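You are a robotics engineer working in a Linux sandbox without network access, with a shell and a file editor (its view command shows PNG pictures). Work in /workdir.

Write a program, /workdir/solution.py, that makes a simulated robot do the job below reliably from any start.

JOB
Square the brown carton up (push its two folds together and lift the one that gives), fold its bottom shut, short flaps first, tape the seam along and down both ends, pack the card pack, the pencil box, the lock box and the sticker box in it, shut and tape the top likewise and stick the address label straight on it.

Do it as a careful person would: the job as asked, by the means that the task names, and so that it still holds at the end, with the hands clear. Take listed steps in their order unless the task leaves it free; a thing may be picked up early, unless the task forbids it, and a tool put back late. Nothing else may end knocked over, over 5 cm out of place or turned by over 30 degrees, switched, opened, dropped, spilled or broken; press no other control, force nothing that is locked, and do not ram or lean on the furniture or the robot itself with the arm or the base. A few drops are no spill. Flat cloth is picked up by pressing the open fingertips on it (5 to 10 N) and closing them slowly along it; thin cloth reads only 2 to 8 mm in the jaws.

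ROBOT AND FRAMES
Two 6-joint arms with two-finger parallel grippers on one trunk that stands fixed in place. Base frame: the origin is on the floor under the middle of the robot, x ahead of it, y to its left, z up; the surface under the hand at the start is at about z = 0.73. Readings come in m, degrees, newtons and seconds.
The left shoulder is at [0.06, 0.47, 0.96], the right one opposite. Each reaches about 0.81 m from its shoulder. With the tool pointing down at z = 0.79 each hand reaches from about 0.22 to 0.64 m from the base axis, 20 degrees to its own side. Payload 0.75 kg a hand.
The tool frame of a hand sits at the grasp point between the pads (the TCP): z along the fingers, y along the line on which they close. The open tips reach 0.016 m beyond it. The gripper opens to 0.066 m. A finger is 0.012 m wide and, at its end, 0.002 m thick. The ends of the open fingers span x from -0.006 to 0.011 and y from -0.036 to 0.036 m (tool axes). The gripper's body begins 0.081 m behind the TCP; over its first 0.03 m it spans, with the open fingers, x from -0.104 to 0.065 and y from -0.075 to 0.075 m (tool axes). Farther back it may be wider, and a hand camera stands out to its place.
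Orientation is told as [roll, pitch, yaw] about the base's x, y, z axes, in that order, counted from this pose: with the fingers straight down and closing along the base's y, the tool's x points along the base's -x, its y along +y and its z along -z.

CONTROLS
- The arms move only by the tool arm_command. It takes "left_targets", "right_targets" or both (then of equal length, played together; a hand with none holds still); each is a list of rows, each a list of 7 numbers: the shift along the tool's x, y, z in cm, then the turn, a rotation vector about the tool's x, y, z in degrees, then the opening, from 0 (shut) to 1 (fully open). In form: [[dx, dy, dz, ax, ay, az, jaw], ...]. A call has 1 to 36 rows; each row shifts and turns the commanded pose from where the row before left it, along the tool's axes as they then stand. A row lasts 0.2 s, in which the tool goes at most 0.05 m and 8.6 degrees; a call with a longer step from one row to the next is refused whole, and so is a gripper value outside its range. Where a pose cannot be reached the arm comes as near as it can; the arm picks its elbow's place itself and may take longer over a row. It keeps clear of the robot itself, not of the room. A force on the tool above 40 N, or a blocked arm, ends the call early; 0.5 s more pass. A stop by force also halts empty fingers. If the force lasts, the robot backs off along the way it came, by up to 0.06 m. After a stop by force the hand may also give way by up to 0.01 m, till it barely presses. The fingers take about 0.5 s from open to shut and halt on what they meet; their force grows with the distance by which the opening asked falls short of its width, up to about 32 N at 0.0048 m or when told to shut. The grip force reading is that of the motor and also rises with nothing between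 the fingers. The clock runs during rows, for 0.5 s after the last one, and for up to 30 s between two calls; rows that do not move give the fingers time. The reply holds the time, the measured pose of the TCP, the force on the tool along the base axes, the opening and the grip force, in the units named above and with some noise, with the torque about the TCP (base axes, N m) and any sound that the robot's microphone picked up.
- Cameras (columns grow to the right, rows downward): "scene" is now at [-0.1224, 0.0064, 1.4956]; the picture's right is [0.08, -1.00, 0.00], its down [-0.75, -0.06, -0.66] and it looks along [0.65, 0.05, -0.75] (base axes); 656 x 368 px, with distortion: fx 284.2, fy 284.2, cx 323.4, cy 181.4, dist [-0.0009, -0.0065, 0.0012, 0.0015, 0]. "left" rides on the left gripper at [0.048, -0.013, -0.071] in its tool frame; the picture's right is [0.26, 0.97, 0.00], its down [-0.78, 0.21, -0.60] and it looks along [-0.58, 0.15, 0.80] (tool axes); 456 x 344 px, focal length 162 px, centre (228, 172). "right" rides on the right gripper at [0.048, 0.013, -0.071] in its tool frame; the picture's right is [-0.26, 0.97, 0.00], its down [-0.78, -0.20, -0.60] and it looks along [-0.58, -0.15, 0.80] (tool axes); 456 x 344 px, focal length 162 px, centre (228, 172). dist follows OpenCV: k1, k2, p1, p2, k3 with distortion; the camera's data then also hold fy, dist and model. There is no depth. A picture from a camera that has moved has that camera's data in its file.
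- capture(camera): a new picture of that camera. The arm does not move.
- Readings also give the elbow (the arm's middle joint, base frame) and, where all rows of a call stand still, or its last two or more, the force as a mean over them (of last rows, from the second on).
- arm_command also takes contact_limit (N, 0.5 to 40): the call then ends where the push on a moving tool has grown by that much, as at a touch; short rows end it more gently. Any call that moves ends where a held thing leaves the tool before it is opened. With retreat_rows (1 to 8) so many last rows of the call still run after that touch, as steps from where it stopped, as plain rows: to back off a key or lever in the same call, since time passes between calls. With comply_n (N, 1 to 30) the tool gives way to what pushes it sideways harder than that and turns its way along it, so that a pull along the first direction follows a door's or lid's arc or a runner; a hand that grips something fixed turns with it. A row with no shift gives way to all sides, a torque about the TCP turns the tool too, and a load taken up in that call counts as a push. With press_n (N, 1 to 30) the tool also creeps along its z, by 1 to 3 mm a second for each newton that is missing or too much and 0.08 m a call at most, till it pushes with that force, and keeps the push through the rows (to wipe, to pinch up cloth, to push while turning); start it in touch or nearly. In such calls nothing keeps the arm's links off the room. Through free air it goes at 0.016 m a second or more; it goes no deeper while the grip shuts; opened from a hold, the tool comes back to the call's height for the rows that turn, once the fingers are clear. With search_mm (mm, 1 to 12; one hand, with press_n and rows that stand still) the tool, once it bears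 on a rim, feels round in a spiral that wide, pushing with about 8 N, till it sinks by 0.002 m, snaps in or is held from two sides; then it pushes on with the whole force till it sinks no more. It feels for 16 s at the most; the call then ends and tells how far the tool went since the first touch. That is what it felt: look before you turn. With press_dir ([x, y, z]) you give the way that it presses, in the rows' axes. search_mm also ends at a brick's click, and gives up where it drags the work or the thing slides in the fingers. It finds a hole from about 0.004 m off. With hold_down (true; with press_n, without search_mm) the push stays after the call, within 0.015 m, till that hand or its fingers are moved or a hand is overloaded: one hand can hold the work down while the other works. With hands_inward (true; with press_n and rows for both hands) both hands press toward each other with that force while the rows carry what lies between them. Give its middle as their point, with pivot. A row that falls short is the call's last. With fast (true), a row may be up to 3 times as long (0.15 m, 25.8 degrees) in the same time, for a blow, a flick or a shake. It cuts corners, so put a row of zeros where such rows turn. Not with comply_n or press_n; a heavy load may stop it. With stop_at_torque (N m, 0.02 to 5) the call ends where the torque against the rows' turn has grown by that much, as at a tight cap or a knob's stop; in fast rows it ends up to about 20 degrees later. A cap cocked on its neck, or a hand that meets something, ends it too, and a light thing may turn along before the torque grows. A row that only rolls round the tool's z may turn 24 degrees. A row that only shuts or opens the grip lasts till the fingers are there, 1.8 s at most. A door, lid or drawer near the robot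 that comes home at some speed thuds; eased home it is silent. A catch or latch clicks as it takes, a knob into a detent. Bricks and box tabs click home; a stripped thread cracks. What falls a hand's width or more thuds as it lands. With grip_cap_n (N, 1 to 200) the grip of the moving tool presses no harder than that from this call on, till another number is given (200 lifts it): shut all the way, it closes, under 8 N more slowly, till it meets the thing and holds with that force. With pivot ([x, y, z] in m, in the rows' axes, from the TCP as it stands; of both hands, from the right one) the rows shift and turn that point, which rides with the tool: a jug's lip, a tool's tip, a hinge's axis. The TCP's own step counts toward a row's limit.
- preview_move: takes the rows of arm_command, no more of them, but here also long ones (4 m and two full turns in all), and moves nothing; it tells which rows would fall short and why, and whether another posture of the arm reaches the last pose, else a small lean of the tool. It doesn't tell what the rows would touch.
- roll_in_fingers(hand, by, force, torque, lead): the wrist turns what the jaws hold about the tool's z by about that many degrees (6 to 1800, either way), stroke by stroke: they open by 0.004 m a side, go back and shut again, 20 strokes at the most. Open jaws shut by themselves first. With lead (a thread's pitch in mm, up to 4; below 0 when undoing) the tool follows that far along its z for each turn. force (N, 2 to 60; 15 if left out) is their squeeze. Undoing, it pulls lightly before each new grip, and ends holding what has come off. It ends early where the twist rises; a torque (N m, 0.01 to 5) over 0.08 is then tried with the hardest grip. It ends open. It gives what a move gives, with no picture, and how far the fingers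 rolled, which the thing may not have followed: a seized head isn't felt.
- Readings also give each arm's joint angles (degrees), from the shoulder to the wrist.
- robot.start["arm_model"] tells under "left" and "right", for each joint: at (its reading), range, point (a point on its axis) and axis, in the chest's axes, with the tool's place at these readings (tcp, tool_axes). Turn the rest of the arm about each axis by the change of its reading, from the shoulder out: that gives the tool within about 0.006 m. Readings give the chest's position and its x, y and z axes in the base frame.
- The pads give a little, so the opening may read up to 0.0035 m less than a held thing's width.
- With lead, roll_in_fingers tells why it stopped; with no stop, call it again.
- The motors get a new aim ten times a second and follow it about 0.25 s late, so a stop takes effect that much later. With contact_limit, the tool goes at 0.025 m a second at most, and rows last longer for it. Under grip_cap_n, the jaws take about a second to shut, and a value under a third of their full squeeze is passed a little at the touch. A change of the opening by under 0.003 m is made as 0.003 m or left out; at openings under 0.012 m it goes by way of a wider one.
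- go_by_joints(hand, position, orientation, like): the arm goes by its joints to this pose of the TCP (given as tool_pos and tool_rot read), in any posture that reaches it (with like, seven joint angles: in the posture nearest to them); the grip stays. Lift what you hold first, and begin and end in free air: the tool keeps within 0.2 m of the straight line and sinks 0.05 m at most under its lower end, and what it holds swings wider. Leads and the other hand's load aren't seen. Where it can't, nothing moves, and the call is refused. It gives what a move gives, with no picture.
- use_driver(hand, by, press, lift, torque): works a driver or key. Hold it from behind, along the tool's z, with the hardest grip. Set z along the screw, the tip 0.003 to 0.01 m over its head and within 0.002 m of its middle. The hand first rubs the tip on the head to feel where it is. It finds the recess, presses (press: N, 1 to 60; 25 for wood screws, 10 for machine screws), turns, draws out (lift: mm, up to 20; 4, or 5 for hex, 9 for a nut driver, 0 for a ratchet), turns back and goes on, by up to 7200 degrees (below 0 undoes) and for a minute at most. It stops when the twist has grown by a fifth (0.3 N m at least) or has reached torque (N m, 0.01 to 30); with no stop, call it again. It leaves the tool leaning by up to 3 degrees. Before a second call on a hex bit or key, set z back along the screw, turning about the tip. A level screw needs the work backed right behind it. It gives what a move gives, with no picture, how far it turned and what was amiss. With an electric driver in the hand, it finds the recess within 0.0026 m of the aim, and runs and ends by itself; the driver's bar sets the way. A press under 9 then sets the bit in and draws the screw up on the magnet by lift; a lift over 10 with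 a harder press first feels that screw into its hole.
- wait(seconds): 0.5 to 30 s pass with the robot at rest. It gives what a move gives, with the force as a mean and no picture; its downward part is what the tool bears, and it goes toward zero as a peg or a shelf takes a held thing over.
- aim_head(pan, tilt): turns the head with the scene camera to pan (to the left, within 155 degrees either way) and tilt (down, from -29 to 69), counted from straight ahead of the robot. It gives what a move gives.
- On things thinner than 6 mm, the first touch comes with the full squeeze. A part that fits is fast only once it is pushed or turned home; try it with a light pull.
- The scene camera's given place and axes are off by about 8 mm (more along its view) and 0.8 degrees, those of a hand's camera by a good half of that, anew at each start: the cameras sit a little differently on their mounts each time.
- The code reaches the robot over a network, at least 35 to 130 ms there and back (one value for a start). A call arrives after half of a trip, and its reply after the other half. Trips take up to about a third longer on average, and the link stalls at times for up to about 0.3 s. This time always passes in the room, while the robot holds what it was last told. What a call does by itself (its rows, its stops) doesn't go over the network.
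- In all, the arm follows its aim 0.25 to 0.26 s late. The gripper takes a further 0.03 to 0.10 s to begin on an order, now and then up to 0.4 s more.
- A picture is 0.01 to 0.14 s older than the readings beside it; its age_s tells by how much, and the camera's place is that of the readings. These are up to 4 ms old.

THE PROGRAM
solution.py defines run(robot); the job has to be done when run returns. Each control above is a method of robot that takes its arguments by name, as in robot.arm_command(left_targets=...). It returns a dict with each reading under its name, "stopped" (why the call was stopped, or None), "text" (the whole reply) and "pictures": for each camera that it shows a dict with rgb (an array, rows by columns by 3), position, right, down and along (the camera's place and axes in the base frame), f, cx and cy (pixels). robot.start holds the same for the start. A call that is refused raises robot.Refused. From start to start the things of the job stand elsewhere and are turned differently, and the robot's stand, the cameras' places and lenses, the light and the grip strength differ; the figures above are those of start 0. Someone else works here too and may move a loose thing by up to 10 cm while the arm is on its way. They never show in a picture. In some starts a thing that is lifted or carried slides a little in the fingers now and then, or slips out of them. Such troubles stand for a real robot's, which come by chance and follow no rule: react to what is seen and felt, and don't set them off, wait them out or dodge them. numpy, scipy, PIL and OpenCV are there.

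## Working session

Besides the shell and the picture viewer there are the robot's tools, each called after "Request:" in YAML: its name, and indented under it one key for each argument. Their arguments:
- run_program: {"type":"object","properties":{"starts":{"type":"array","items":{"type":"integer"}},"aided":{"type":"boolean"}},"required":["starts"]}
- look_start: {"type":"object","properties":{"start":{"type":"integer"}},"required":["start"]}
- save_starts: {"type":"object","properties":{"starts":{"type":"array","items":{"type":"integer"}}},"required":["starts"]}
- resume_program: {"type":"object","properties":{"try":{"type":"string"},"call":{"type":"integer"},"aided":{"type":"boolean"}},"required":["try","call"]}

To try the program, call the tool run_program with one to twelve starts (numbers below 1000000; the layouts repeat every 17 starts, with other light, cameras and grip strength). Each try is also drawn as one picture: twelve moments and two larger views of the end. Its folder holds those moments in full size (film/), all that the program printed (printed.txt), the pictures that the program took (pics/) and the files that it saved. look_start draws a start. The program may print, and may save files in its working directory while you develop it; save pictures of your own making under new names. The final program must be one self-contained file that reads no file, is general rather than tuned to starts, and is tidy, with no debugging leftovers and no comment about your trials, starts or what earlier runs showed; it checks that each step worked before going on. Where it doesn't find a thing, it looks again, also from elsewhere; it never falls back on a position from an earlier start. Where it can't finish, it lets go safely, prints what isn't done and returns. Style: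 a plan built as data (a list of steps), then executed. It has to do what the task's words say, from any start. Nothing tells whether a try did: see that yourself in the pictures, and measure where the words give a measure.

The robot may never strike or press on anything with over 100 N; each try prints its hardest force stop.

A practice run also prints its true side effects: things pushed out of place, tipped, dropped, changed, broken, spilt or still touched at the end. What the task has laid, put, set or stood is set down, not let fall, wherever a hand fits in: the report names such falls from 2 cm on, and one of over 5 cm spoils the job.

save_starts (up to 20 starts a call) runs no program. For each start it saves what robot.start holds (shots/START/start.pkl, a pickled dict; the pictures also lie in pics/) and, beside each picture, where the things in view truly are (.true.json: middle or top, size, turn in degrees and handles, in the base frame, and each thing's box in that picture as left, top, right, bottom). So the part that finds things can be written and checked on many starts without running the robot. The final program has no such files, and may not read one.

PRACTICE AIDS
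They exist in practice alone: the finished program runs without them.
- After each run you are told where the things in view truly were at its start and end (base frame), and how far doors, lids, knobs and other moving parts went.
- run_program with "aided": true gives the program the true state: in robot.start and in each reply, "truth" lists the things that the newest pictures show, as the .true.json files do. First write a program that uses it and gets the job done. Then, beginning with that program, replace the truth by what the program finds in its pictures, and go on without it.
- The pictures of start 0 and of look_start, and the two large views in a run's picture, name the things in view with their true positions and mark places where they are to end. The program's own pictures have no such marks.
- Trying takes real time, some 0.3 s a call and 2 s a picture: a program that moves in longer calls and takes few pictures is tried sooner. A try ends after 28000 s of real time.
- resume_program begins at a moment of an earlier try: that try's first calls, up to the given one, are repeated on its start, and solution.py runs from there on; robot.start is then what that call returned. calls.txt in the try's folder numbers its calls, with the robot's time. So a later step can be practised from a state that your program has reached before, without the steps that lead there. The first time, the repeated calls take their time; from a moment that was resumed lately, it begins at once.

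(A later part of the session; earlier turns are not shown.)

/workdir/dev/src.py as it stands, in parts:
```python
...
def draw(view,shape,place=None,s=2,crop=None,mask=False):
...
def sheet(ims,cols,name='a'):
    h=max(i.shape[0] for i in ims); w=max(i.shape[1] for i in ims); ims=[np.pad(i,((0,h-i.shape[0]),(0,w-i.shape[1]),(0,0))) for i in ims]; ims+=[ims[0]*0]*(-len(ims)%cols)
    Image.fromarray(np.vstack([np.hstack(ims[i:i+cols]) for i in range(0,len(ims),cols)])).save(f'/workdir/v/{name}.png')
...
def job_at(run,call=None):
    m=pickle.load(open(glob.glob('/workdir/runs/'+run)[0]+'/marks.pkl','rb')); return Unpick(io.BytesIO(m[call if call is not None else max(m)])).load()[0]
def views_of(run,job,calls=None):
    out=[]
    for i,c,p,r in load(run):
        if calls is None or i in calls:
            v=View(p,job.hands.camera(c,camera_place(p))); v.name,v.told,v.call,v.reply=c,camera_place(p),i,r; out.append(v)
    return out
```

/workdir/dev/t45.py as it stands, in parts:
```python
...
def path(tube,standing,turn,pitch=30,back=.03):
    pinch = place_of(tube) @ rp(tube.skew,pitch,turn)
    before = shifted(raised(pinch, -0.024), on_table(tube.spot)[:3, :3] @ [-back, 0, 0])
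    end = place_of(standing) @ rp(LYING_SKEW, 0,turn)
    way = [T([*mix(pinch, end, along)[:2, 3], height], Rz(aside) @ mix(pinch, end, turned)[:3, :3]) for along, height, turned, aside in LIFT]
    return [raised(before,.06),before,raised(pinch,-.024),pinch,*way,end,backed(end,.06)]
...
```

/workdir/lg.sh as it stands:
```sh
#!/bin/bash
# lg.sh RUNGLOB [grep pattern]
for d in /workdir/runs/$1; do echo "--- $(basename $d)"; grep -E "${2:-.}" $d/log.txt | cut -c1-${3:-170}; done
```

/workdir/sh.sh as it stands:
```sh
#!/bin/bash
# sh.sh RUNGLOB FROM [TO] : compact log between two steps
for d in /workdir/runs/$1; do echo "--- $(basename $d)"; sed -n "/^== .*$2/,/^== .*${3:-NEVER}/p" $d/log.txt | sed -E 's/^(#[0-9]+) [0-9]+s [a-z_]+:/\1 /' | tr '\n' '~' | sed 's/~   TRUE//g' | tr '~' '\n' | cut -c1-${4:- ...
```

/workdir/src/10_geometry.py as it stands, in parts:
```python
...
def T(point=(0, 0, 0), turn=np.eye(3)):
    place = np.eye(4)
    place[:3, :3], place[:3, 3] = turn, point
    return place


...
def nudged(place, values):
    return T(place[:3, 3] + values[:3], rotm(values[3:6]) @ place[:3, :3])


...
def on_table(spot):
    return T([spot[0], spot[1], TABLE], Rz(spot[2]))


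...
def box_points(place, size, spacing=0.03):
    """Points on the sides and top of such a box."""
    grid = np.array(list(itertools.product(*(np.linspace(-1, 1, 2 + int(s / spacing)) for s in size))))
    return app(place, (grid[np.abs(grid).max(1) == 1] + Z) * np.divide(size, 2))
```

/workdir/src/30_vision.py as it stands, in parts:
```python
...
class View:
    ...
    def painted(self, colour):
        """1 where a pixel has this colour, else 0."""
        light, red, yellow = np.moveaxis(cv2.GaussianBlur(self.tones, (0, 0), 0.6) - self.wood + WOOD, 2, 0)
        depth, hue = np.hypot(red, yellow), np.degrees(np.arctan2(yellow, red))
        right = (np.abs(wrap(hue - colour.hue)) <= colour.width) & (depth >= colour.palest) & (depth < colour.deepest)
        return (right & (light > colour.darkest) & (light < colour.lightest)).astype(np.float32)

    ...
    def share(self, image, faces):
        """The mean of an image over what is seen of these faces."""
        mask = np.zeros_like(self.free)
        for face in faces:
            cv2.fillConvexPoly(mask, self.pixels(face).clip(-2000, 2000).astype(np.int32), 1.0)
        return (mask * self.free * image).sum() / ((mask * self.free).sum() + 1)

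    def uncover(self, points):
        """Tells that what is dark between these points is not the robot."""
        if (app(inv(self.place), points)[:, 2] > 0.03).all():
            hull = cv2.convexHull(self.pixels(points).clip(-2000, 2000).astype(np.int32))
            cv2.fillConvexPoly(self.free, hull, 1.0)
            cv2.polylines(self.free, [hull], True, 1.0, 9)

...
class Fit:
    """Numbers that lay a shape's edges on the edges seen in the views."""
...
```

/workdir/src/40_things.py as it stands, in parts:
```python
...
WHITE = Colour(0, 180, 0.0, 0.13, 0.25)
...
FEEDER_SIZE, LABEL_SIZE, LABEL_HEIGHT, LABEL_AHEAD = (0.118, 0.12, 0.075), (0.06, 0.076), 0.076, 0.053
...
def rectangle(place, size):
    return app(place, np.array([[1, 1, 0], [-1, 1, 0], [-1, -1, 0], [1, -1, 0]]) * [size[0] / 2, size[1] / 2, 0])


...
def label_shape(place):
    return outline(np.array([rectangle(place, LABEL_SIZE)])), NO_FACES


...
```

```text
truly, at the end (base frame, m): brown carton middle [0.405, -0.031, 0.777], turned -34.0 degrees; address label middle [0.526, 0.091, 0.806], turned -101.0 degrees; brown carton back top flap middle [0.346, -0.13, 0.823], turned to 90.1 degrees (shut 90.0, open 0.0); brown carton back wall middle [0.324, -0.162, 0.777], turned to 92.6 degrees (shut 90.0, open 0.0); brown carton right top flap middle [0.421, -0.136, 0.819], turned to 90.0 degrees (shut 90.0, open 0.0); brown carton right wall middle [0.453, -0.156, 0.777], turned to 87.4 degrees (shut 90.0, open 0.0); red tape gun middle [0.406, -0.574, 0.759], turned 23.0 degrees; brown carton front top flap middle [0.384, -0.063, 0.823], turned to 90.3 degrees (shut 90.0, open 0.0); brown carton left top flap middle [0.309, -0.057, 0.819], turned to 90.0 degrees (shut 90.0, open 0.0); brown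 carton left wall middle [0.276, -0.037, 0.777], turned to 87.4 degrees (shut 90.0, open 0.0); carton leaflet middle [0.726, -0.28, 0.863], turned -91.0 degrees; label feeder middle [0.578, 0.081, 0.767], turned -101.0 degrees
truly, parts that move: brown carton left bottom flap turns from 90 (shut) to 0 (open) degrees: 0 at the start, -2.9 to 111 on the way, 89.7 at the end; brown carton front bottom flap turns from 90 (shut) to 0 (open) degrees: 0 at the start, -11.7 to 90.3 on the way, 90 at the end; brown carton left wall turns from 90 (shut) to 0 (open) degrees: 2 at the start, 2 to 135 on the way, 87.4 at the end; brown carton back bottom flap turns from 90 (shut) to 0 (open) degrees: 0 at the start, -11.2 to 90.3 on the way, 90 at the end; brown carton back wall turns from 90 (shut) to 0 (open) degrees: 178 at the start, 45 to 178 on the way, 92.6 at the end; brown carton left top flap turns from 90 (shut) to 0 (open) degrees: 0 at the start, -1.9 to 111.6 on the way, 90 at the end; brown carton front top flap turns from 90 (shut) to 0 (open) degrees: 0 at the start, -62.8 to 90.4 on the way, 90.3 at the end; brown carton back top flap turns from 90 (shut) to 0 (open) degrees: 0 at the start, -59.6 to 90.3 on the way, 90.1 at the end

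start 112: the program ran to its end; ended at 910 s after 569 calls; force stops 0; side effects: none; picture: runs/145_start112/film.png
truly, at the start (base frame, m): brown carton middle [0.315, -0.118, 0.732], turned -70.0 degrees; card pack middle [0.396, 0.122, 0.742], turned 142.0 degrees; brown carton inside top [0.278, -0.132, 0.808], turned -70.0 degrees; pencil box middle [0.384, 0.336, 0.739], turned -3.0 degrees; lock box middle [0.345, 0.268, 0.746], turned 172.0 degrees; sticker box middle [0.587, 0.022, 0.744], turned 108.0 degrees; address label middle [0.533, 0.145, 0.806], turned -81.0 degrees; brown carton left wall middle [0.304, -0.09, 0.738], turned to 2.0 degrees (shut 90.0, open 0.0); brown carton left top flap middle [0.379, -0.063, 0.738], turned to 0.0 degrees (shut 90.0, open 0.0); brown carton front top flap middle [0.393, -0.09, 0.732], turned to 0.0 degrees (shut 90.0, open 0.0); brown carton left bottom flap middle [0.229, -0.118, 0.738], turned to 0.0 degrees (shut 90.0, open 0.0); brown carton front bottom flap middle [0.236, -0.147, 0.732], turned to 0.0 degrees (shut 90.0, open 0.0); brown carton back wall middle [0.366, -0.259, 0.741], turned to 178.0 degrees (shut 90.0, open 0.0); brown carton back top flap middle [0.445, -0.23, 0.741], turned to 0.0 degrees (shut 90.0, open 0.0); brown carton back bottom flap middle [0.288, -0.288, 0.741], turned to 0.0 degrees (shut 90.0, open 0.0); label feeder middle [0.585, 0.154, 0.767], turned -81.0 degrees
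truly, at the end (base frame, m): brown carton middle [0.409, -0.029, 0.777], turned -39.0 degrees; address label middle [0.383, -0.066, 0.825], turned -131.0 degrees; brown carton back top flap middle [0.342, -0.124, 0.823], turned to 90.2 degrees (shut 90.0, open 0.0); brown carton right top flap middle [0.416, -0.136, 0.819], turned to 90.0 degrees (shut 90.0, open 0.0); red tape gun middle [0.429, -0.51, 0.759], turned 3.0 degrees; brown carton back wall middle [0.318, -0.154, 0.777], turned to 92.6 degrees (shut 90.0, open 0.0); brown carton right wall middle [0.447, -0.158, 0.777], turned to 87.4 degrees (shut 90.0, open 0.0); brown carton front top flap middle [0.385, -0.059, 0.823], turned to 90.3 degrees (shut 90.0, open 0.0); brown carton left top flap middle [0.311, -0.048, 0.819], turned to 90.0 degrees (shut 90.0, open 0.0); label feeder middle [0.585, 0.154, 0.767], turned -81.0 degrees; brown carton left wall middle [0.28, -0.025, 0.777], turned to 87.4 degrees (shut 90.0, open 0.0); carton leaflet middle [0.748, -0.261, 0.863], turned -95.0 degrees
truly, parts that move: brown carton left wall turns from 90 (shut) to 0 (open) degrees: 2 at the start, 2 to 135 on the way, 87.4 at the end; brown carton left top flap turns from 90 (shut) to 0 (open) degrees: 0 at the start, -1.9 to 107.9 on the way, 90 at the end; brown carton front top flap turns from 90 (shut) to 0 (open) degrees: 0 at the start, -59.6 to 90.3 on the way, 90.3 at the end; brown carton left bottom flap turns from 90 (shut) to 0 (open) degrees: 0 at the start, -4.5 to 107.4 on the way, 89.7 at the end; brown carton front bottom flap turns from 90 (shut) to 0 (open) degrees: 0 at the start, -13 to 90.3 on the way, 90 at the end; brown carton back wall turns from 90 (shut) to 0 (open) degrees: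 178 at the start, 45 to 178 on the way, 92.6 at the end; brown carton back top flap turns from 90 (shut) to 0 (open) degrees: 0 at the start, -54.1 to 90.3 on the way, 90.2 at the end; brown carton back bottom flap turns from 90 (shut) to 0 (open) degrees: 0 at the start, -14.1 to 90.3 on the way, 90 at the end

start 113: the program ran to its end; ended at 856 s after 534 calls; force stops 0; side effects: none; picture: runs/145_start113/film.png
truly, at the start (base frame, m): brown carton middle [0.326, -0.064, 0.732], turned -88.0 degrees; card pack middle [0.43, 0.313, 0.742], turned 121.0 degrees; brown carton inside top [0.286, -0.066, 0.808], turned -88.0 degrees; pencil box middle [0.443, 0.17, 0.739], turned 156.0 degrees; lock box middle [0.32, 0.303, 0.746], turned -75.0 degrees; sticker box middle [0.286, 0.12, 0.744], turned -159.0 degrees; address label middle [0.551, 0.196, 0.806], turned -93.0 degrees; brown carton left bottom flap middle [0.245, -0.037, 0.738], turned to 0.0 degrees (shut 90.0, open 0.0); brown carton left wall middle [0.325, -0.034, 0.738], turned to 2.0 degrees (shut 90.0, open 0.0); brown carton front bottom flap middle [0.242, -0.068, 0.732], turned to 0.0 degrees (shut 90.0, open 0.0); brown carton left top flap middle [0.404, -0.031, 0.738], turned to 0.0 degrees (shut 90.0, open 0.0); brown carton front top flap middle [0.41, -0.061, 0.732], turned to 0.0 degrees (shut 90.0, open 0.0); brown carton back bottom flap middle [0.248, -0.217, 0.741], turned to 0.0 degrees (shut 90.0, open 0.0); brown carton back wall middle [0.332, -0.214, 0.741], turned to 178.0 degrees (shut 90.0, open 0.0); brown carton back top flap middle [0.415, -0.211, 0.741], turned to 0.0 degrees (shut 90.0, open 0.0); label feeder middle [0.604, 0.193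, 0.767], turned -93.0 degrees
truly, at the end (base frame, m): brown carton middle [0.414, -0.018, 0.777], turned -43.0 degrees; address label middle [0.382, -0.053, 0.825], turned -136.0 degrees; red tape gun middle [0.446, -0.38, 0.759], turned 10.0 degrees; brown carton right top flap middle [0.412, -0.124, 0.819], turned to 90.0 degrees (shut 90.0, open 0.0); brown carton back top flap middle [0.339, -0.107, 0.823], turned to 90.2 degrees (shut 90.0, open 0.0); brown carton back wall middle [0.313, -0.134, 0.777], turned to 92.6 degrees (shut 90.0, open 0.0); brown carton right wall middle [0.441, -0.149, 0.777], turned to 87.4 degrees (shut 90.0, open 0.0); brown carton front top flap middle [0.387, -0.046, 0.823], turned to 90.3 degrees (shut 90.0, open 0.0); brown carton left top flap middle [0.314, -0.028, 0.819], turned to 90.0 degrees (shut 90.0, open 0.0); label feeder middle [0.604, 0.193, 0.767], turned -93.0 degrees; brown carton left wall middle [0.285, -0.003, 0.777], turned to 87.4 degrees (shut 90.0, open 0.0)
truly, parts that move: brown carton left bottom flap turns from 90 (shut) to 0 (open) degrees: 0 at the start, -2.7 to 109 on the way, 89.7 at the end; brown carton left wall turns from 90 (shut) to 0 (open) degrees: 2 at the start, 2 to 135 on the way, 87.4 at the end; brown carton front bottom flap turns from 90 (shut) to 0 (open) degrees: 0 at the start, -13.2 to 90.3 on the way, 90 at the end; brown carton left top flap turns from 90 (shut) to 0 (open) degrees: 0 at the start, -1.9 to 110.8 on the way, 90 at the end; brown carton front top flap turns from 90 (shut) to 0 (open) degrees: 0 at the start, -53.1 to 90.3 on the way, 90.3 at the end; brown carton back bottom flap turns from 90 (shut) to 0 (open) degrees: 0 at the start, -13 to 90.3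 on the way, 90 at the end; brown carton back wall turns from 90 (shut) to 0 (open) degrees: 178 at the start, 45 to 178 on the way, 92.6 at the end; brown carton back top flap turns from 90 (shut) to 0 (open) degrees: 0 at the start, -57.3 to 90.3 on the way, 90.2 at the end

start 114: the program ran to its end; ended at 875 s after 536 calls; force stops 0; side effects: none; picture: runs/145_start114/film.png
truly, at the start (base frame, m): brown carton middle [0.387, -0.075, 0.732], turned -90.0 degrees; card pack middle [0.282, 0.125, 0.742], turned -87.0 degrees; brown carton inside top [0.347, -0.075, 0.808], turned -90.0 degrees; pencil box middle [0.469, 0.301, 0.739], turned 163.0 degrees; lock box middle [0.365, 0.3, 0.746], turned 152.0 degrees; sticker box middle [0.468, 0.176, 0.744], turned 128.0 degrees; address label middle [0.53, 0.16, 0.806], turned -90.0 degrees; brown carton left bottom flap middle [0.307, -0.045, 0.738], turned to 0.0 degrees (shut 90.0, open 0.0); brown carton left wall middle [0.387, -0.045, 0.738], turned to 2.0 degrees (shut 90.0, open 0.0); brown carton front bottom flap middle [0.303, -0.075, 0.732], turned to 0.0 degrees (shut 90.0, open 0.0); brown carton back bottom flap middle [0.303, -0.225, 0.741], turned to 0.0 degrees (shut 90.0, open 0.0); brown carton back wall middle [0.387, -0.225, 0.741], turned to 178.0 degrees (shut 90.0, open 0.0); label feeder middle [0.583, 0.16, 0.767], turned -90.0 degrees; brown carton left top flap middle [0.467, -0.045, 0.738], turned to 0.0 degrees (shut 90.0, open 0.0); brown carton front top flap middle [0.471, -0.075, 0.732], turned to 0.0 degrees (shut 90.0, open 0.0); brown carton back top flap middle [0.471, -0.225, 0.741], turned to 0.0 degrees (shut 90.0, open 0.0)
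truly, at the end (base frame, m): brown carton middle [0.407, 0.011, 0.777], turned -33.0 degrees; address label middle [0.384, -0.026, 0.825], turned -125.0 degrees; red tape gun middle [0.416, -0.473, 0.759], turned 11.0 degrees; brown carton back top flap middle [0.35, -0.089, 0.823], turned to 90.1 degrees (shut 90.0, open 0.0); brown carton back wall middle [0.33, -0.121, 0.777], turned to 92.6 degrees (shut 90.0, open 0.0); brown carton right top flap middle [0.425, -0.093, 0.819], turned to 90.0 degrees (shut 90.0, open 0.0); brown carton right wall middle [0.458, -0.113, 0.777], turned to 87.4 degrees (shut 90.0, open 0.0); brown carton front top flap middle [0.387, -0.021, 0.823], turned to 90.3 degrees (shut 90.0, open 0.0); brown carton left top flap middle [0.311, -0.016, 0.819], turned to 90.0 degrees (shut 90.0, open 0.0); label feeder middle [0.583, 0.16, 0.767], turned -90.0 degrees; brown carton left wall middle [0.278, 0.003, 0.777], turned to 87.4 degrees (shut 90.0, open 0.0)
truly, parts that move: brown carton left bottom flap turns from 90 (shut) to 0 (open) degrees: 0 at the start, -2.3 to 111.4 on the way, 89.7 at the end; brown carton left wall turns from 90 (shut) to 0 (open) degrees: 2 at the start, 2 to 135 on the way, 87.4 at the end; brown carton front bottom flap turns from 90 (shut) to 0 (open) degrees: 0 at the start, -11.7 to 90.3 on the way, 90 at the end; brown carton back bottom flap turns from 90 (shut) to 0 (open) degrees: 0 at the start, -10.6 to 90.3 on the way, 90 at the end; brown carton back wall turns from 90 (shut) to 0 (open) degrees: 178 at the start, 45 to 178 on the way, 92.6 at the end; brown carton left top flap turns from 90 (shut) to 0 (open) degrees: 0 at the start, -3.4 to 110.8 on the way, 90 at the end; brown carton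 front top flap turns from 90 (shut) to 0 (open) degrees: 0 at the start, -60.8 to 90.4 on the way, 90.3 at the end; brown carton back top flap turns from 90 (shut) to 0 (open) degrees: 0 at the start, -57.2 to 90.3 on the way, 90.1 at the end

start 115: the program ran to its end; ended at 934 s after 566 calls; force stops 0; side effects: none; picture: runs/145_start115/film.png
truly, at the start (base frame, m): brown carton middle [0.345, -0.176, 0.732], turned -77.0 degrees; card pack middle [0.321, 0.011, 0.742], turned -82.0 degrees; brown carton inside top [0.306, -0.185, 0.808], turned -77.0 degrees; pencil box middle [0.429, 0.049, 0.739], turned 82.0 degrees; lock box middle [0.369, 0.176, 0.746], turned -16.0 degrees; sticker box middle [0.507, 0.195, 0.744], turned -141.0 degrees; address label middle [0.527, 0.012, 0.806], turned -66.0 degrees; brown carton back wall middle [0.378, -0.322, 0.741], turned to 178.0 degrees (shut 90.0, open 0.0); brown carton back top flap middle [0.46, -0.303, 0.741], turned to 0.0 degrees (shut 90.0, open 0.0); brown carton left wall middle [0.338, -0.147, 0.738], turned to 2.0 degrees (shut 90.0, open 0.0); brown carton front top flap middle [0.426, -0.157, 0.732], turned to 0.0 degrees (shut 90.0, open 0.0); brown carton left top flap middle [0.416, -0.129, 0.738], turned to 0.0 degrees (shut 90.0, open 0.0); brown carton back bottom flap middle [0.296, -0.341, 0.741], turned to 0.0 degrees (shut 90.0, open 0.0); brown carton front bottom flap middle [0.263, -0.195, 0.732], turned to 0.0 degrees (shut 90.0, open 0.0); brown carton left bottom flap middle [0.26, -0.164, 0.738], turned to 0.0 degrees (shut 90.0, open 0.0); label feeder middle [0.576, 0.034, 0.767], turned -66.0 degrees
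truly, at the end (base frame, m): brown carton middle [0.422, -0.023, 0.777], turned -33.0 degrees; address label middle [0.4, -0.061, 0.825], turned -124.0 degrees; brown carton back top flap middle [0.364, -0.123, 0.823], turned to 90.3 degrees (shut 90.0, open 0.0); brown carton back wall middle [0.343, -0.155, 0.777], turned to 92.6 degrees (shut 90.0, open 0.0); brown carton right top flap middle [0.439, -0.128, 0.819], turned to 90.0 degrees (shut 90.0, open 0.0); brown carton right wall middle [0.472, -0.147, 0.777], turned to 87.4 degrees (shut 90.0, open 0.0); red tape gun middle [0.48, -0.562, 0.759], turned 26.0 degrees; brown carton front top flap middle [0.401, -0.055, 0.823], turned to 90.3 degrees (shut 90.0, open 0.0); brown carton left top flap middle [0.326, -0.05, 0.819], turned to 90.0 degrees (shut 90.0, open 0.0); brown carton left wall middle [0.293, -0.031, 0.777], turned to 87.4 degrees (shut 90.0, open 0.0)
truly, parts that move: brown carton back wall turns from 90 (shut) to 0 (open) degrees: 178 at the start, 45 to 178 on the way, 92.6 at the end; brown carton back top flap turns from 90 (shut) to 0 (open) degrees: 0 at the start, -55.8 to 90.3 on the way, 90.3 at the end; brown carton left wall turns from 90 (shut) to 0 (open) degrees: 2 at the start, 2 to 135 on the way, 87.4 at the end; brown carton front top flap turns from 90 (shut) to 0 (open) degrees: 0 at the start, -58.2 to 90.3 on the way, 90.3 at the end; brown carton left top flap turns from 90 (shut) to 0 (open) degrees: 0 at the start, -1.4 to 109.9 on the way, 90 at the end; brown carton back bottom flap turns from 90 (shut) to 0 (open) degrees: 0 at the start, -9.8 to 90.3 on the way, 90 at the end; brown carton front bottom flap turns from 90 (shut) to 0 (open) degrees: 0 at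 the start, -12.2 to 90.3 on the way, 90 at the end; brown carton left bottom flap turns from 90 (shut) to 0 (open) degrees: 0 at the start, -2.2 to 111.7 on the way, 89.7 at the end

start 116: the program ran to its end; ended at 927 s after 552 calls; force stops 0; side effects: none; picture: runs/145_start116/film.png
truly, at the start (base frame, m): card pack middle [0.382, 0.125, 0.742], turned -87.0 degrees; brown carton inside top [0.447, -0.075, 0.808], turned -90.0 degrees; pencil box middle [0.55, 0.074, 0.739], turned -6.0 degrees; lock box middle [0.482, 0.229, 0.746], turned 33.0 degrees; sticker box middle [0.477, 0.318, 0.744], turned -27.0 degrees; address label middle [0.63, 0.16, 0.806], turned -90.0 degrees; brown carton left bottom flap middle [0.407, -0.045, 0.738], turned to 0.0 degrees (shut 90.0, open 0.0); brown carton front bottom flap middle [0.403, -0.075, 0.732], turned to 0.0 degrees (shut 90.0, open 0.0); brown carton back bottom flap middle [0.403, -0.225, 0.741], turned to 0.0 degrees (shut 90.0, open 0.0); brown carton left wall middle [0.487, -0.045, 0.738], turned to 2.0 degrees (shut 90.0, open 0.0); brown carton back wall middle [0.487, -0.225, 0.741], turned to 178.0 degrees (shut 90.0, open 0.0); brown carton left top flap middle [0.567, -0.045, 0.738], turned to 0.0 degrees (shut 90.0, open 0.0); brown carton front top flap middle [0.571, -0.075, 0.732], turned to 0.0 degrees (shut 90.0, open 0.0); brown carton back top flap middle [0.571, -0.225, 0.741], turned to 0.0 degrees (shut 90.0, open 0.0)
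truly, at the end (base frame, m): brown carton middle [0.439, -0.027, 0.777], turned -38.0 degrees; address label middle [0.413, -0.066, 0.825], turned -131.0 degrees; brown carton back top flap middle [0.373, -0.122, 0.823], turned to 90.1 degrees (shut 90.0, open 0.0); brown carton back wall middle [0.35, -0.152, 0.777], turned to 92.6 degrees (shut 90.0, open 0.0); brown carton right top flap middle [0.448, -0.133, 0.819], turned to 90.0 degrees (shut 90.0, open 0.0); red tape gun middle [0.508, -0.471, 0.759], turned 13.0 degrees; brown carton right wall middle [0.479, -0.156, 0.777], turned to 87.4 degrees (shut 90.0, open 0.0); brown carton front top flap middle [0.416, -0.057, 0.823], turned to 90.3 degrees (shut 90.0, open 0.0); brown carton left top flap middle [0.341, -0.046, 0.819], turned to 90.0 degrees (shut 90.0, open 0.0); brown carton left wall middle [0.31, -0.024, 0.777], turned to 87.4 degrees (shut 90.0, open 0.0)
truly, parts that move: brown carton left bottom flap turns from 90 (shut) to 0 (open) degrees: 0 at the start, -2.9 to 110.4 on the way, 89.7 at the end; brown carton front bottom flap turns from 90 (shut) to 0 (open) degrees: 0 at the start, -11.9 to 90.3 on the way, 90 at the end; brown carton back bottom flap turns from 90 (shut) to 0 (open) degrees: 0 at the start, -9.9 to 90.3 on the way, 90 at the end; brown carton left wall turns from 90 (shut) to 0 (open) degrees: 2 at the start, 2 to 135 on the way, 87.4 at the end; brown carton back wall turns from 90 (shut) to 0 (open) degrees: 178 at the start, 45 to 178 on the way, 92.6 at the end; brown carton left top flap turns from 90 (shut) to 0 (open) degrees: 0 at the start, -1.6 to 111.5 on the way, 90 at the end; brown carton front top flap turns from 90 (shut) to 0 (open) degrees: 0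 at the start, -59.5 to 90.3 on the way, 90.3 at the end; brown carton back top flap turns from 90 (shut) to 0 (open) degrees: 0 at the start, -57.9 to 90.3 on the way, 90.1 at the end

start 117: the program ran to its end; ended at 995 s after 585 calls; force stops 0; side effects: none; picture: runs/145_start117/film.png
truly, at the start (base frame, m): brown carton middle [0.443, -0.26, 0.732], turned -99.0 degrees; card pack middle [0.281, -0.081, 0.742], turned -132.0 degrees; brown carton inside top [0.404, -0.254, 0.808], turned -99.0 degrees; pencil box middle [0.401, 0.05, 0.739], turned -128.0 degrees; lock box middle [0.466, -0.069, 0.746], turned -179.0 degrees; sticker box middle [0.407, 0.171, 0.744], turned 117.0 degrees; address label middle [0.53, 0.01, 0.806], turned -90.0 degrees; brown carton front bottom flap middle [0.36, -0.247, 0.732], turned to 0.0 degrees (shut 90.0, open 0.0); brown carton left bottom flap middle [0.369, -0.218, 0.738], turned to 0.0 degrees (shut 90.0, open 0.0); brown carton back bottom flap middle [0.336, -0.395, 0.741], turned to 0.0 degrees (shut 90.0, open 0.0); brown carton left wall middle [0.448, -0.23, 0.738], turned to 2.0 degrees (shut 90.0, open 0.0); brown carton back wall middle [0.419, -0.408, 0.741], turned to 178.0 degrees (shut 90.0, open 0.0); label feeder middle [0.583, 0.01, 0.767], turned -90.0 degrees; brown carton left top flap middle [0.526, -0.243, 0.738], turned to 0.0 degrees (shut 90.0, open 0.0); brown carton front top flap middle [0.525, -0.273, 0.732], turned to 0.0 degrees (shut 90.0, open 0.0); brown carton back top flap middle [0.501, -0.421, 0.741], turned to 0.0 degrees (shut 90.0, open 0.0)
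truly, at the end (base frame, m): brown carton middle [0.403, -0.045, 0.777], turned -34.0 degrees; address label middle [0.379, -0.082, 0.826], turned -124.0 degrees; brown carton back top flap middle [0.345, -0.144, 0.823], turned to 90.1 degrees (shut 90.0, open 0.0); brown carton right top flap middle [0.42, -0.15, 0.819], turned to 90.0 degrees (shut 90.0, open 0.0); brown carton back wall middle [0.324, -0.176, 0.777], turned to 92.5 degrees (shut 90.0, open 0.0); brown carton right wall middle [0.452, -0.17, 0.777], turned to 87.5 degrees (shut 90.0, open 0.0); brown carton front top flap middle [0.382, -0.077, 0.823], turned to 90.3 degrees (shut 90.0, open 0.0); brown carton left top flap middle [0.307, -0.071, 0.819], turned to 90.0 degrees (shut 90.0, open 0.0); red tape gun middle [0.407, -0.627, 0.759], turned 10.0 degrees; brown carton left wall middle [0.274, -0.051, 0.777], turned to 87.5 degrees (shut 90.0, open 0.0); carton leaflet middle [0.756, -0.34, 0.863], turned -90.0 degrees
truly, parts that move: brown carton front bottom flap turns from 90 (shut) to 0 (open) degrees: 0 at the start, -13.4 to 90.2 on the way, 90 at the end; brown carton left bottom flap turns from 90 (shut) to 0 (open) degrees: 0 at the start, -3.6 to 110.1 on the way, 89.7 at the end; brown carton back bottom flap turns from 90 (shut) to 0 (open) degrees: 0 at the start, -12.8 to 90.3 on the way, 90 at the end; brown carton left wall turns from 90 (shut) to 0 (open) degrees: 2 at the start, 2 to 135 on the way, 87.5 at the end; brown carton back wall turns from 90 (shut) to 0 (open) degrees: 178 at the start, 45 to 178 on the way, 92.5 at the end; brown carton left top flap turns from 90 (shut) to 0 (open) degrees: 0 at the start, -3.3 to 108.9 on the way, 90 at the end; brown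 carton front top flap turns from 90 (shut) to 0 (open) degrees: 0 at the start, -60.1 to 90.3 on the way, 90.3 at the end; brown carton back top flap turns from 90 (shut) to 0 (open) degrees: 0 at the start, -56.8 to 90.1 on the way, 90.1 at the end

start 119: the program ran to its end; ended at 886 s after 528 calls; force stops 0; side effects: none; picture: runs/145_start119/film.png
truly, at the start (base frame, m): card pack middle [0.397, 0.423, 0.742], turned -14.0 degrees; brown carton inside top [0.407, 0.0, 0.808], turned -134.0 degrees; pencil box middle [0.277, 0.277, 0.739], turned 106.0 degrees; lock box middle [0.389, 0.323, 0.746], turned -43.0 degrees; sticker box middle [0.323, 0.151, 0.744], turned -155.0 degrees; address label middle [0.429, 0.184, 0.806], turned -79.0 degrees; brown carton back bottom flap middle [0.272, -0.078, 0.741], turned to 0.0 degrees (shut 90.0, open 0.0); brown carton front bottom flap middle [0.375, 0.031, 0.732], turned to 0.0 degrees (shut 90.0, open 0.0); brown carton back wall middle [0.333, -0.135, 0.741], turned to 178.0 degrees (shut 90.0, open 0.0); brown carton left bottom flap middle [0.399, 0.05, 0.738], turned to 0.0 degrees (shut 90.0, open 0.0); brown carton left wall middle [0.457, -0.005, 0.738], turned to 2.0 degrees (shut 90.0, open 0.0); brown carton back top flap middle [0.394, -0.193, 0.741], turned to 0.0 degrees (shut 90.0, open 0.0); brown carton front top flap middle [0.497, -0.085, 0.732], turned to 0.0 degrees (shut 90.0, open 0.0); brown carton left top flap middle [0.515, -0.06, 0.738], turned to 0.0 degrees (shut 90.0, open 0.0); label feeder middle [0.481, 0.195, 0.767], turned -79.0 degrees; carton leaflet middle [0.728, -0.15, 0.863], turned -93.0 degrees
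truly, at the end (base frame, m): brown carton middle [0.407, -0.013, 0.777], turned -34.0 degrees; address label middle [0.384, -0.051, 0.825], turned -122.0 degrees; red tape gun middle [0.427, -0.469, 0.759], turned 5.0 degrees; brown carton back top flap middle [0.347, -0.112, 0.823], turned to 90.3 degrees (shut 90.0, open 0.0); brown carton right top flap middle [0.422, -0.118, 0.819], turned to 90.0 degrees (shut 90.0, open 0.0); brown carton back wall middle [0.325, -0.143, 0.777], turned to 92.6 degrees (shut 90.0, open 0.0); label feeder middle [0.481, 0.195, 0.767], turned -79.0 degrees; brown carton right wall middle [0.454, -0.138, 0.777], turned to 87.4 degrees (shut 90.0, open 0.0); brown carton front top flap middle [0.385, -0.044, 0.823], turned to 90.3 degrees (shut 90.0, open 0.0); brown carton left top flap middle [0.31, -0.038, 0.819], turned to 90.0 degrees (shut 90.0, open 0.0); brown carton left wall middle [0.278, -0.018, 0.777], turned to 87.4 degrees (shut 90.0, open 0.0)
truly, parts that move: brown carton back bottom flap turns from 90 (shut) to 0 (open) degrees: 0 at the start, -15.3 to 90.3 on the way, 90 at the end; brown carton front bottom flap turns from 90 (shut) to 0 (open) degrees: 0 at the start, -12.3 to 90.3 on the way, 90 at the end; brown carton back wall turns from 90 (shut) to 0 (open) degrees: 178 at the start, 45 to 178 on the way, 92.6 at the end; brown carton left bottom flap turns from 90 (shut) to 0 (open) degrees: 0 at the start, -3.7 to 109.7 on the way, 89.7 at the end; brown carton left wall turns from 90 (shut) to 0 (open) degrees: 2 at the start, 2 to 135 on the way, 87.4 at the end; brown carton back top flap turns from 90 (shut) to 0 (open) degrees: 0 at the start, -58.3 to 90.3 on the way, 90.3 at the end; brown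 carton front top flap turns from 90 (shut) to 0 (open) degrees: 0 at the start, -62.9 to 90.3 on the way, 90.3 at the end; brown carton left top flap turns from 90 (shut) to 0 (open) degrees: 0 at the start, -2.6 to 110.1 on the way, 90 at the end

start 120: the program ran to its end; ended at 977 s after 620 calls; force stops 0; side effects: none; picture: runs/145_start120/film.png
truly, at the start (base frame, m): brown carton middle [0.489, -0.182, 0.732], turned -76.0 degrees; card pack middle [0.416, 0.091, 0.742], turned 20.0 degrees; brown carton inside top [0.45, -0.192, 0.808], turned -76.0 degrees; pencil box middle [0.362, 0.19, 0.739], turned -179.0 degrees; lock box middle [0.307, 0.102, 0.746], turned -22.0 degrees; sticker box middle [0.537, 0.092, 0.744], turned 92.0 degrees; address label middle [0.607, 0.06, 0.806], turned -75.0 degrees; brown carton back bottom flap middle [0.442, -0.348, 0.741], turned to 0.0 degrees (shut 90.0, open 0.0); brown carton front bottom flap middle [0.407, -0.202, 0.732], turned to 0.0 degrees (shut 90.0, open 0.0); brown carton back wall middle [0.524, -0.328, 0.741], turned to 178.0 degrees (shut 90.0, open 0.0); brown carton left bottom flap middle [0.404, -0.172, 0.738], turned to 0.0 degrees (shut 90.0, open 0.0); brown carton left wall middle [0.482, -0.153, 0.738], turned to 2.0 degrees (shut 90.0, open 0.0); brown carton back top flap middle [0.605, -0.309, 0.741], turned to 0.0 degrees (shut 90.0, open 0.0); brown carton front top flap middle [0.57, -0.163, 0.732], turned to 0.0 degrees (shut 90.0, open 0.0); brown carton left top flap middle [0.559, -0.134, 0.738], turned to 0.0 degrees (shut 90.0, open 0.0); label feeder middle [0.659, 0.073, 0.767], turned -75.0 degrees
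truly, at the end (base frame, m): brown carton middle [0.412, -0.022, 0.777], turned -28.0 degrees; address label middle [0.391, -0.062, 0.825], turned -119.0 degrees; brown carton back top flap middle [0.363, -0.126, 0.823], turned to 90.2 degrees (shut 90.0, open 0.0); brown carton back wall middle [0.345, -0.16, 0.777], turned to 92.6 degrees (shut 90.0, open 0.0); brown carton right top flap middle [0.438, -0.125, 0.819], turned to 90.0 degrees (shut 90.0, open 0.0); brown carton right wall middle [0.472, -0.142, 0.777], turned to 87.4 degrees (shut 90.0, open 0.0); brown carton left top flap middle [0.319, -0.056, 0.819], turned to 90.0 degrees (shut 90.0, open 0.0); brown carton front top flap middle [0.394, -0.055, 0.823], turned to 90.3 degrees (shut 90.0, open 0.0); red tape gun middle [0.477, -0.608, 0.759], turned -6.0 degrees; brown carton left wall middle [0.284, -0.04, 0.777], turned to 87.4 degrees (shut 90.0, open 0.0)
truly, parts that move: brown carton back bottom flap turns from 90 (shut) to 0 (open) degrees: 0 at the start, -8.8 to 90.3 on the way, 90 at the end; brown carton front bottom flap turns from 90 (shut) to 0 (open) degrees: 0 at the start, -12.4 to 90.3 on the way, 90 at the end; brown carton back wall turns from 90 (shut) to 0 (open) degrees: 178 at the start, 45 to 178 on the way, 92.6 at the end; brown carton left bottom flap turns from 90 (shut) to 0 (open) degrees: 0 at the start, -3.1 to 111 on the way, 89.7 at the end; brown carton left wall turns from 90 (shut) to 0 (open) degrees: 2 at the start, 2 to 135 on the way, 87.4 at the end; brown carton back top flap turns from 90 (shut) to 0 (open) degrees: 0 at the start, -56.1 to 90.3 on the way, 90.2 at the end; brown carton front top flap turns from 90 (shut) to 0 (open) degrees: 0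 at the start, -55.8 to 90.3 on the way, 90.3 at the end; brown carton left top flap turns from 90 (shut) to 0 (open) degrees: 0 at the start, -1.3 to 110.1 on the way, 90 at the end
```

```bash
cd /workdir; ./lg.sh '145_*' 'Trouble|Not done|job is done|Traceback|STOP|SHORT' 170; ./sh.sh '145_start111' 'take the label' NEVER 200 | head -50
```

```text
--- 145_start101
The job is done.
--- 145_start109
Trouble in the step 'pack the pencil box': the pencil box lies where the hand cannot take it for packing
The job is done.
--- 145_start110
The job is done.
--- 145_start111
   SHORT left hand ou row 6 (row 6: joint 2 at its end (1 is at the shoulder); short by 0.008 m and 0.0 degrees)
Trouble in the step 'bring the flat carton into reach': the left arm fell short of its aim
   STOP stopped in row 9 (right hand): the force on the tool passed its limit at 44 N (the readings are from after the
   STOP stopped in row 4 (right hand): the force on the tool passed its limit at 41 N (the readings are from after the
Trouble in the step 'bring the flat carton into reach': a move was stopped by a force
Trouble in the step 'take the label': the label is not on its feeder
Trouble in the step 'take the label': the label is not on its feeder
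Trouble in the step 'take the label': the label is not on its feeder
Trouble in the step 'take the label': the label is not on its feeder
Trouble in the step 'take the label': the label is not on its feeder
Not done: take the label; stick the label on; rub the label down
--- 145_start112
The job is done.
--- 145_start113
The job is done.
--- 145_start114
The job is done.
--- 145_start115
The job is done.
--- 145_start116
The job is done.
--- 145_start117
Trouble in the step 'square the carton up': the fingers have slipped off the folds
The job is done.
--- 145_start119
The job is done.
--- 145_start120
Trouble in the step 'pack the sticker box': the sticker box lies where the hand cannot take it for packing
The job is done.
--- 145_start111
== 547 [25] take the label
#549 travel l 455,146,850 e -0,-1,-3 F 1,1,3 g 33.4 | 
Trouble in the step 'take the label': the label is not on its feeder at trouble BTF=90 FTF=90 LTF=90 LW=87 RTF=90 at 365,-96,777 yaw 56
#552 move l 455,146,845 e -0,-0,-4 F -1,1,3 g 33.4 | 
#553 move l 447,158,896 e -0,-1,-6 F 4,-2,-4 g 33.4 | 
#554 travel l 349,359,994 e 2,-2,-0 F 1,0,-3 g 33.4 |  recovered BTF=90 FTF=90 LTF=90 LW=87 RTF=90 at 365,-96,777 yaw 56
   OWN at 364,-100,56 skew 1 flaps 90,90,90,90 0.049 False
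== 558 [25] take the label
#560 travel l 453,146,847 e -2,-1,-6 F -0,1,2 g 33.4 | 
Trouble in the step 'take the label': the label is not on its feeder at trouble BTF=90 FTF=90 LTF=90 LW=87 RTF=90 at 365,-96,777 yaw 56
#563 move l 452,144,841 e -2,-2,-6 F -0,0,2 g 33.4 | 
#564 move l 444,156,889 e -0,-1,-8 F 5,-3,-3 g 33.4 | 
#565 travel l 346,358,989 e -1,-3,-4 F 1,-1,-4 g 33.4 |  recovered BTF=90 FTF=90 LTF=90 LW=87 RTF=90 at 365,-96,777 yaw 56
   OWN at 364,-100,56 skew 1 flaps 90,90,90,90 0.049 False
== 569 [25] take the label
#571 travel l 453,145,850 e -3,-2,-3 F 2,0,3 g 33.4 | 
Trouble in the step 'take the label': the label is not on its feeder at trouble BTF=90 FTF=90 LTF=90 LW=87 RTF=90 at 365,-96,777 yaw 56
#574 move l 451,144,846 e -2,-2,-4 F 2,-0,3 g 33.4 | 
#575 move l 442,155,895 e -0,-1,-7 F 5,-3,-4 g 33.4 | 
#576 travel l 347,359,992 e 0,-2,-2 F 0,-0,-4 g 33.4 |  recovered BTF=90 FTF=90 LTF=90 LW=87 RTF=90 at 365,-96,777 yaw 56
   OWN at 364,-100,56 skew 1 flaps 90,90,90,90 0.049 False
== 580 [25] take the label
#582 travel l 454,146,848 e -2,-1,-5 F -0,2,3 g 33.4 | 
Trouble in the step 'take the label': the label is not on its feeder at trouble BTF=90 FTF=90 LTF=90 LW=87 RTF=90 at 365,-96,777 yaw 56
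#585 move l 453,145,843 e -1,-1,-5 F -0,2,4 g 33.4 | 
#586 move l 445,156,892 e -1,-2,-7 F 5,-3,-3 g 33.4 | 
#587 travel l 349,358,989 e 2,-3,-5 F 0,-1,-4 g 33.4 |  recovered BTF=90 FTF=90 LTF=90 LW=87 RTF=90 at 365,-96,777 yaw 56
   OWN at 364,-100,56 skew 1 flaps 90,90,90,90 0.049 False
== 591 [25] take the label
#593 travel l 453,146,850 e -3,-1,-3 F 2,1,3 g 33.4 | 
Trouble in the step 'take the label': the label is not on its feeder
#595 move l 452,145,845 e -1,-0,-5 F -0,0,1 g 33.4 | 
#596 move l 443,157,896 e -1,-2,-5 F 4,-3,-4 g 33.4 | 
#597 travel l 349,358,991 e 2,-2,-2 F 1,0,-2 g 33.4 | 
Not done: take the label; stick the label on; rub the label down
real 1384
```

```bash
cd /workdir && cat > dev/t57.py <<'E'
import sys,re; sys.path.insert(0,'/workdir/dev')
from src import *
run='145_start111'; job=job_at(run,558); V=views_of(run,job,(548,550,559,561)); ims=[]
print(job.spots['feeder'],[ (t['name'],t['centre'],t['yaw']) for t in V[0].reply['truth'] if 'label' in t['name']])
feeder=on_table(job.spots['feeder']); label=feeder@T([-LABEL_AHEAD,0,LABEL_HEIGHT])
for v in V:
    if v.name=='left':
        v.uncover(box_points(feeder,FEEDER_SIZE,1))
        place=lambda values:nudged(T(),values); white=v.painted(WHITE)
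        fits=[Fit([v],lambda values:label_shape(label@place(values)),[x,y,0,0,0,0],(0.008,0.008,0.003,0.3,0.3,5)) for x in (0,-.012,.012) for y in (0,-.01,.01)]
        for f in fits: print(f.values.round(3),round(f.score,2),f.seen,round(v.share(white,[rectangle(label@place(f.values),LABEL_SIZE)]),2))
        best=max(fits,key=lambda f:f.score)
        ims+=[draw(v,label_shape(label@place(best.values)),s=1.5,mask=True),cv2.resize(np.dstack([white]*3).astype(np.float32)*255,None,fx=1.5,fy=1.5).astype(np.uint8)]; break
sheet(ims,2)
E
python3 dev/t57.py; grep -n "^class Colour\|^Colour\|def painted\|def uncover\|def __init__" -A12 src/30_vision.py | sed -n '1,75p'
```

```text
[ 0.58   0.082 -8.   ] [('address label', [0.526, 0.091, 0.806], -101.0), ('label feeder', [0.578, 0.081, 0.767], -101.0)]
[-0.009  0.007  0.002 -0.007 -0.112 -1.86 ] 0.8 12 0.0
[-0.006 -0.01   0.001 -0.004 -0.092  0.91 ] 0.65 12 0.0
[-0.009  0.007  0.002 -0.006 -0.11  -1.857] 0.8 12 0.0
[-0.01   0.007  0.002  0.008 -0.099 -1.832] 0.81 12 0.0
[-0.008 -0.01   0.001  0.03  -0.073  0.905] 0.68 12 0.0
[-0.01   0.007  0.002  0.012 -0.098 -1.75 ] 0.81 12 0.0
[-0.008  0.007  0.002 -0.021 -0.121 -1.72 ] 0.79 12 0.0
[-0.006 -0.011  0.001 -0.023 -0.08   1.161] 0.63 12 0.0
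[-0.008  0.007  0.002 -0.021 -0.119 -1.845] 0.79 12 0.0
7:Colour = namedtuple("Colour", "hue width palest deepest darkest lightest", defaults=(9.0, -1.0, 9.0))
8-
9-
10-def camera_place(picture):
11-    axes = np.array([picture["right"], picture["down"], picture["along"]], float).T
12-    u, _, v = np.linalg.svd(axes)
13-    return T(picture["position"], u @ v)
14-
15-
16-class View:
17-    """A picture and where its camera stood; free marks what is not the robot, body what is neither wood nor card."""
18-
19:    def __init__(self, picture, place):
20-        self.place, self.rgb = place, np.asarray(picture["rgb"])
21-        self.focal = np.array([picture["f"], picture.get("fy", picture["f"])], float)
22-        self.centre = np.array([picture["cx"], picture["cy"]], float) - 0.5
23-        self.lens = np.array(picture.get("dist", np.zeros(5)), float)
24-        r, g, b = np.moveaxis(np.log(self.rgb.astype(np.float32) + 12), 2, 0)
25-        self.tones = np.dstack([(r + g + b) / 3, 1.5 * (r - g), 1.0 * (g - b)])
26-        soft = cv2.GaussianBlur(self.rgb, (0, 0), 1).astype(np.float32)
27-        top, low = soft.max(2), soft.min(2)
28-        robot = ((top < 100) & (top - low < 9 + 0.12 * top)).astype(np.uint8)
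29-        robot = cv2.morphologyEx(robot, cv2.MORPH_OPEN, np.ones((5, 5), np.uint8))
30-        self.free = 1 - cv2.dilate(robot, np.ones((3, 3), np.uint8)).astype(np.float32)
31-        self.wood = self.wood_tones()
--
66:    def painted(self, colour):
67-        """1 where a pixel has this colour, else 0."""
68-        light, red, yellow = np.moveaxis(cv2.GaussianBlur(self.tones, (0, 0), 0.6) - self.wood + WOOD, 2, 0)
69-        depth, hue = np.hypot(red, yellow), np.degrees(np.arctan2(yellow, red))
70-        right = (np.abs(wrap(hue - colour.hue)) <= colour.width) & (depth >= colour.palest) & (depth < colour.deepest)
71-        return (right & (light > colour.darkest) & (light < colour.lightest)).astype(np.float32)
72-
73-    @cached_property
74-    def smooth(self):
75-        """1 where the picture shows neither an edge nor the wood's grain."""
76-        light = gaussian_filter1d(self.tones[..., 0], 2, axis=1)
77-        grain = np.hypot(*(order ** 1.2 * gaussian_filter1d(light, 1.1, axis=0, order=order) for order in (1, 2)))
78-        wood = self.plan(grain, TABLE, TABLE_MIDDLE)[self.plan(self.free, TABLE, TABLE_MIDDLE) > 0.9]
--
88:    def uncover(self, points):
89-        """Tells that what is dark between these points is not the robot."""
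90-        if (app(inv(self.place), points)[:, 2] > 0.03).all():
91-            hull = cv2.convexHull(self.pixels(points).clip(-2000, 2000).astype(np.int32))
92-            cv2.fillConvexPoly(self.free, hull, 1.0)
93-            cv2.polylines(self.free, [hull], True, 1.0, 9)
94-
95-    def edge_strength(self, ends, inside, reach):
96-        """For each short line: how much of an edge or dark streak runs beside it, pixel by pixel, 0 to 1."""
97-        run = ends[:, 1] - ends[:, 0]
98-        normal = run[:, ::-1] * [-1, 1] / np.linalg.norm(run, axis=1, keepdims=True)
99-        along = ends[:, None, 0] + run[:, None] * np.linspace(0.05, 0.95, 10)[:, None]
100-        grid = along[:, :, None] + normal[:, None, None] * np.arange(-reach - 3, reach + 4)[:, None]
--
134:    def __init__(self, view, shape, place=None, length=14):
135-        self.view = view
136-        edges, faces = shape
137-        place = view.place if place is None else place
138-        spans = np.linalg.norm(np.diff(view.pixels(edges[:, :2], place), axis=1)[:, 0], axis=1)
139-        rays = edges - place[:3, 3]
140-        sides = np.sign(np.round((np.cross(rays[:, 0], rays[:, 1])[:, None] * rays[:, 2:]).sum(2), 9))
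141-        counts = np.clip(np.minimum(spans / length, np.linalg.norm(edges[:, 1] - edges[:, 0], axis=1) / 0.018), 1, 12).astype(int)
142-        self.edge = np.repeat(np.arange(len(edges)), counts)
143-        self.share = np.concatenate([0.04 + 0.92 * (np.arange(n)[:, None] + [0, 1]) / n for n in counts])
144-        points = self.points(edges)
145-        ends = view.pixels(points, place)
146-        height, width = view.free.shape
--
181:    def __init__(self, views, shape, guess, spread, places=None, start=None, rounds=3):
182-        self.views, self.shape = views, shape
183-        self.places = places or (lambda values: [view.place for view in views])
184-        self.guess, self.spread = np.array(guess, float), np.array(spread, float)
185-        self.values, self.score, self.seen, self.doubt = self.guess if start is None else start, 0.0, 0, self.spread
186-        for narrow in (1.0, 0.35) if start is None else ():
187-            self.search(narrow)
```

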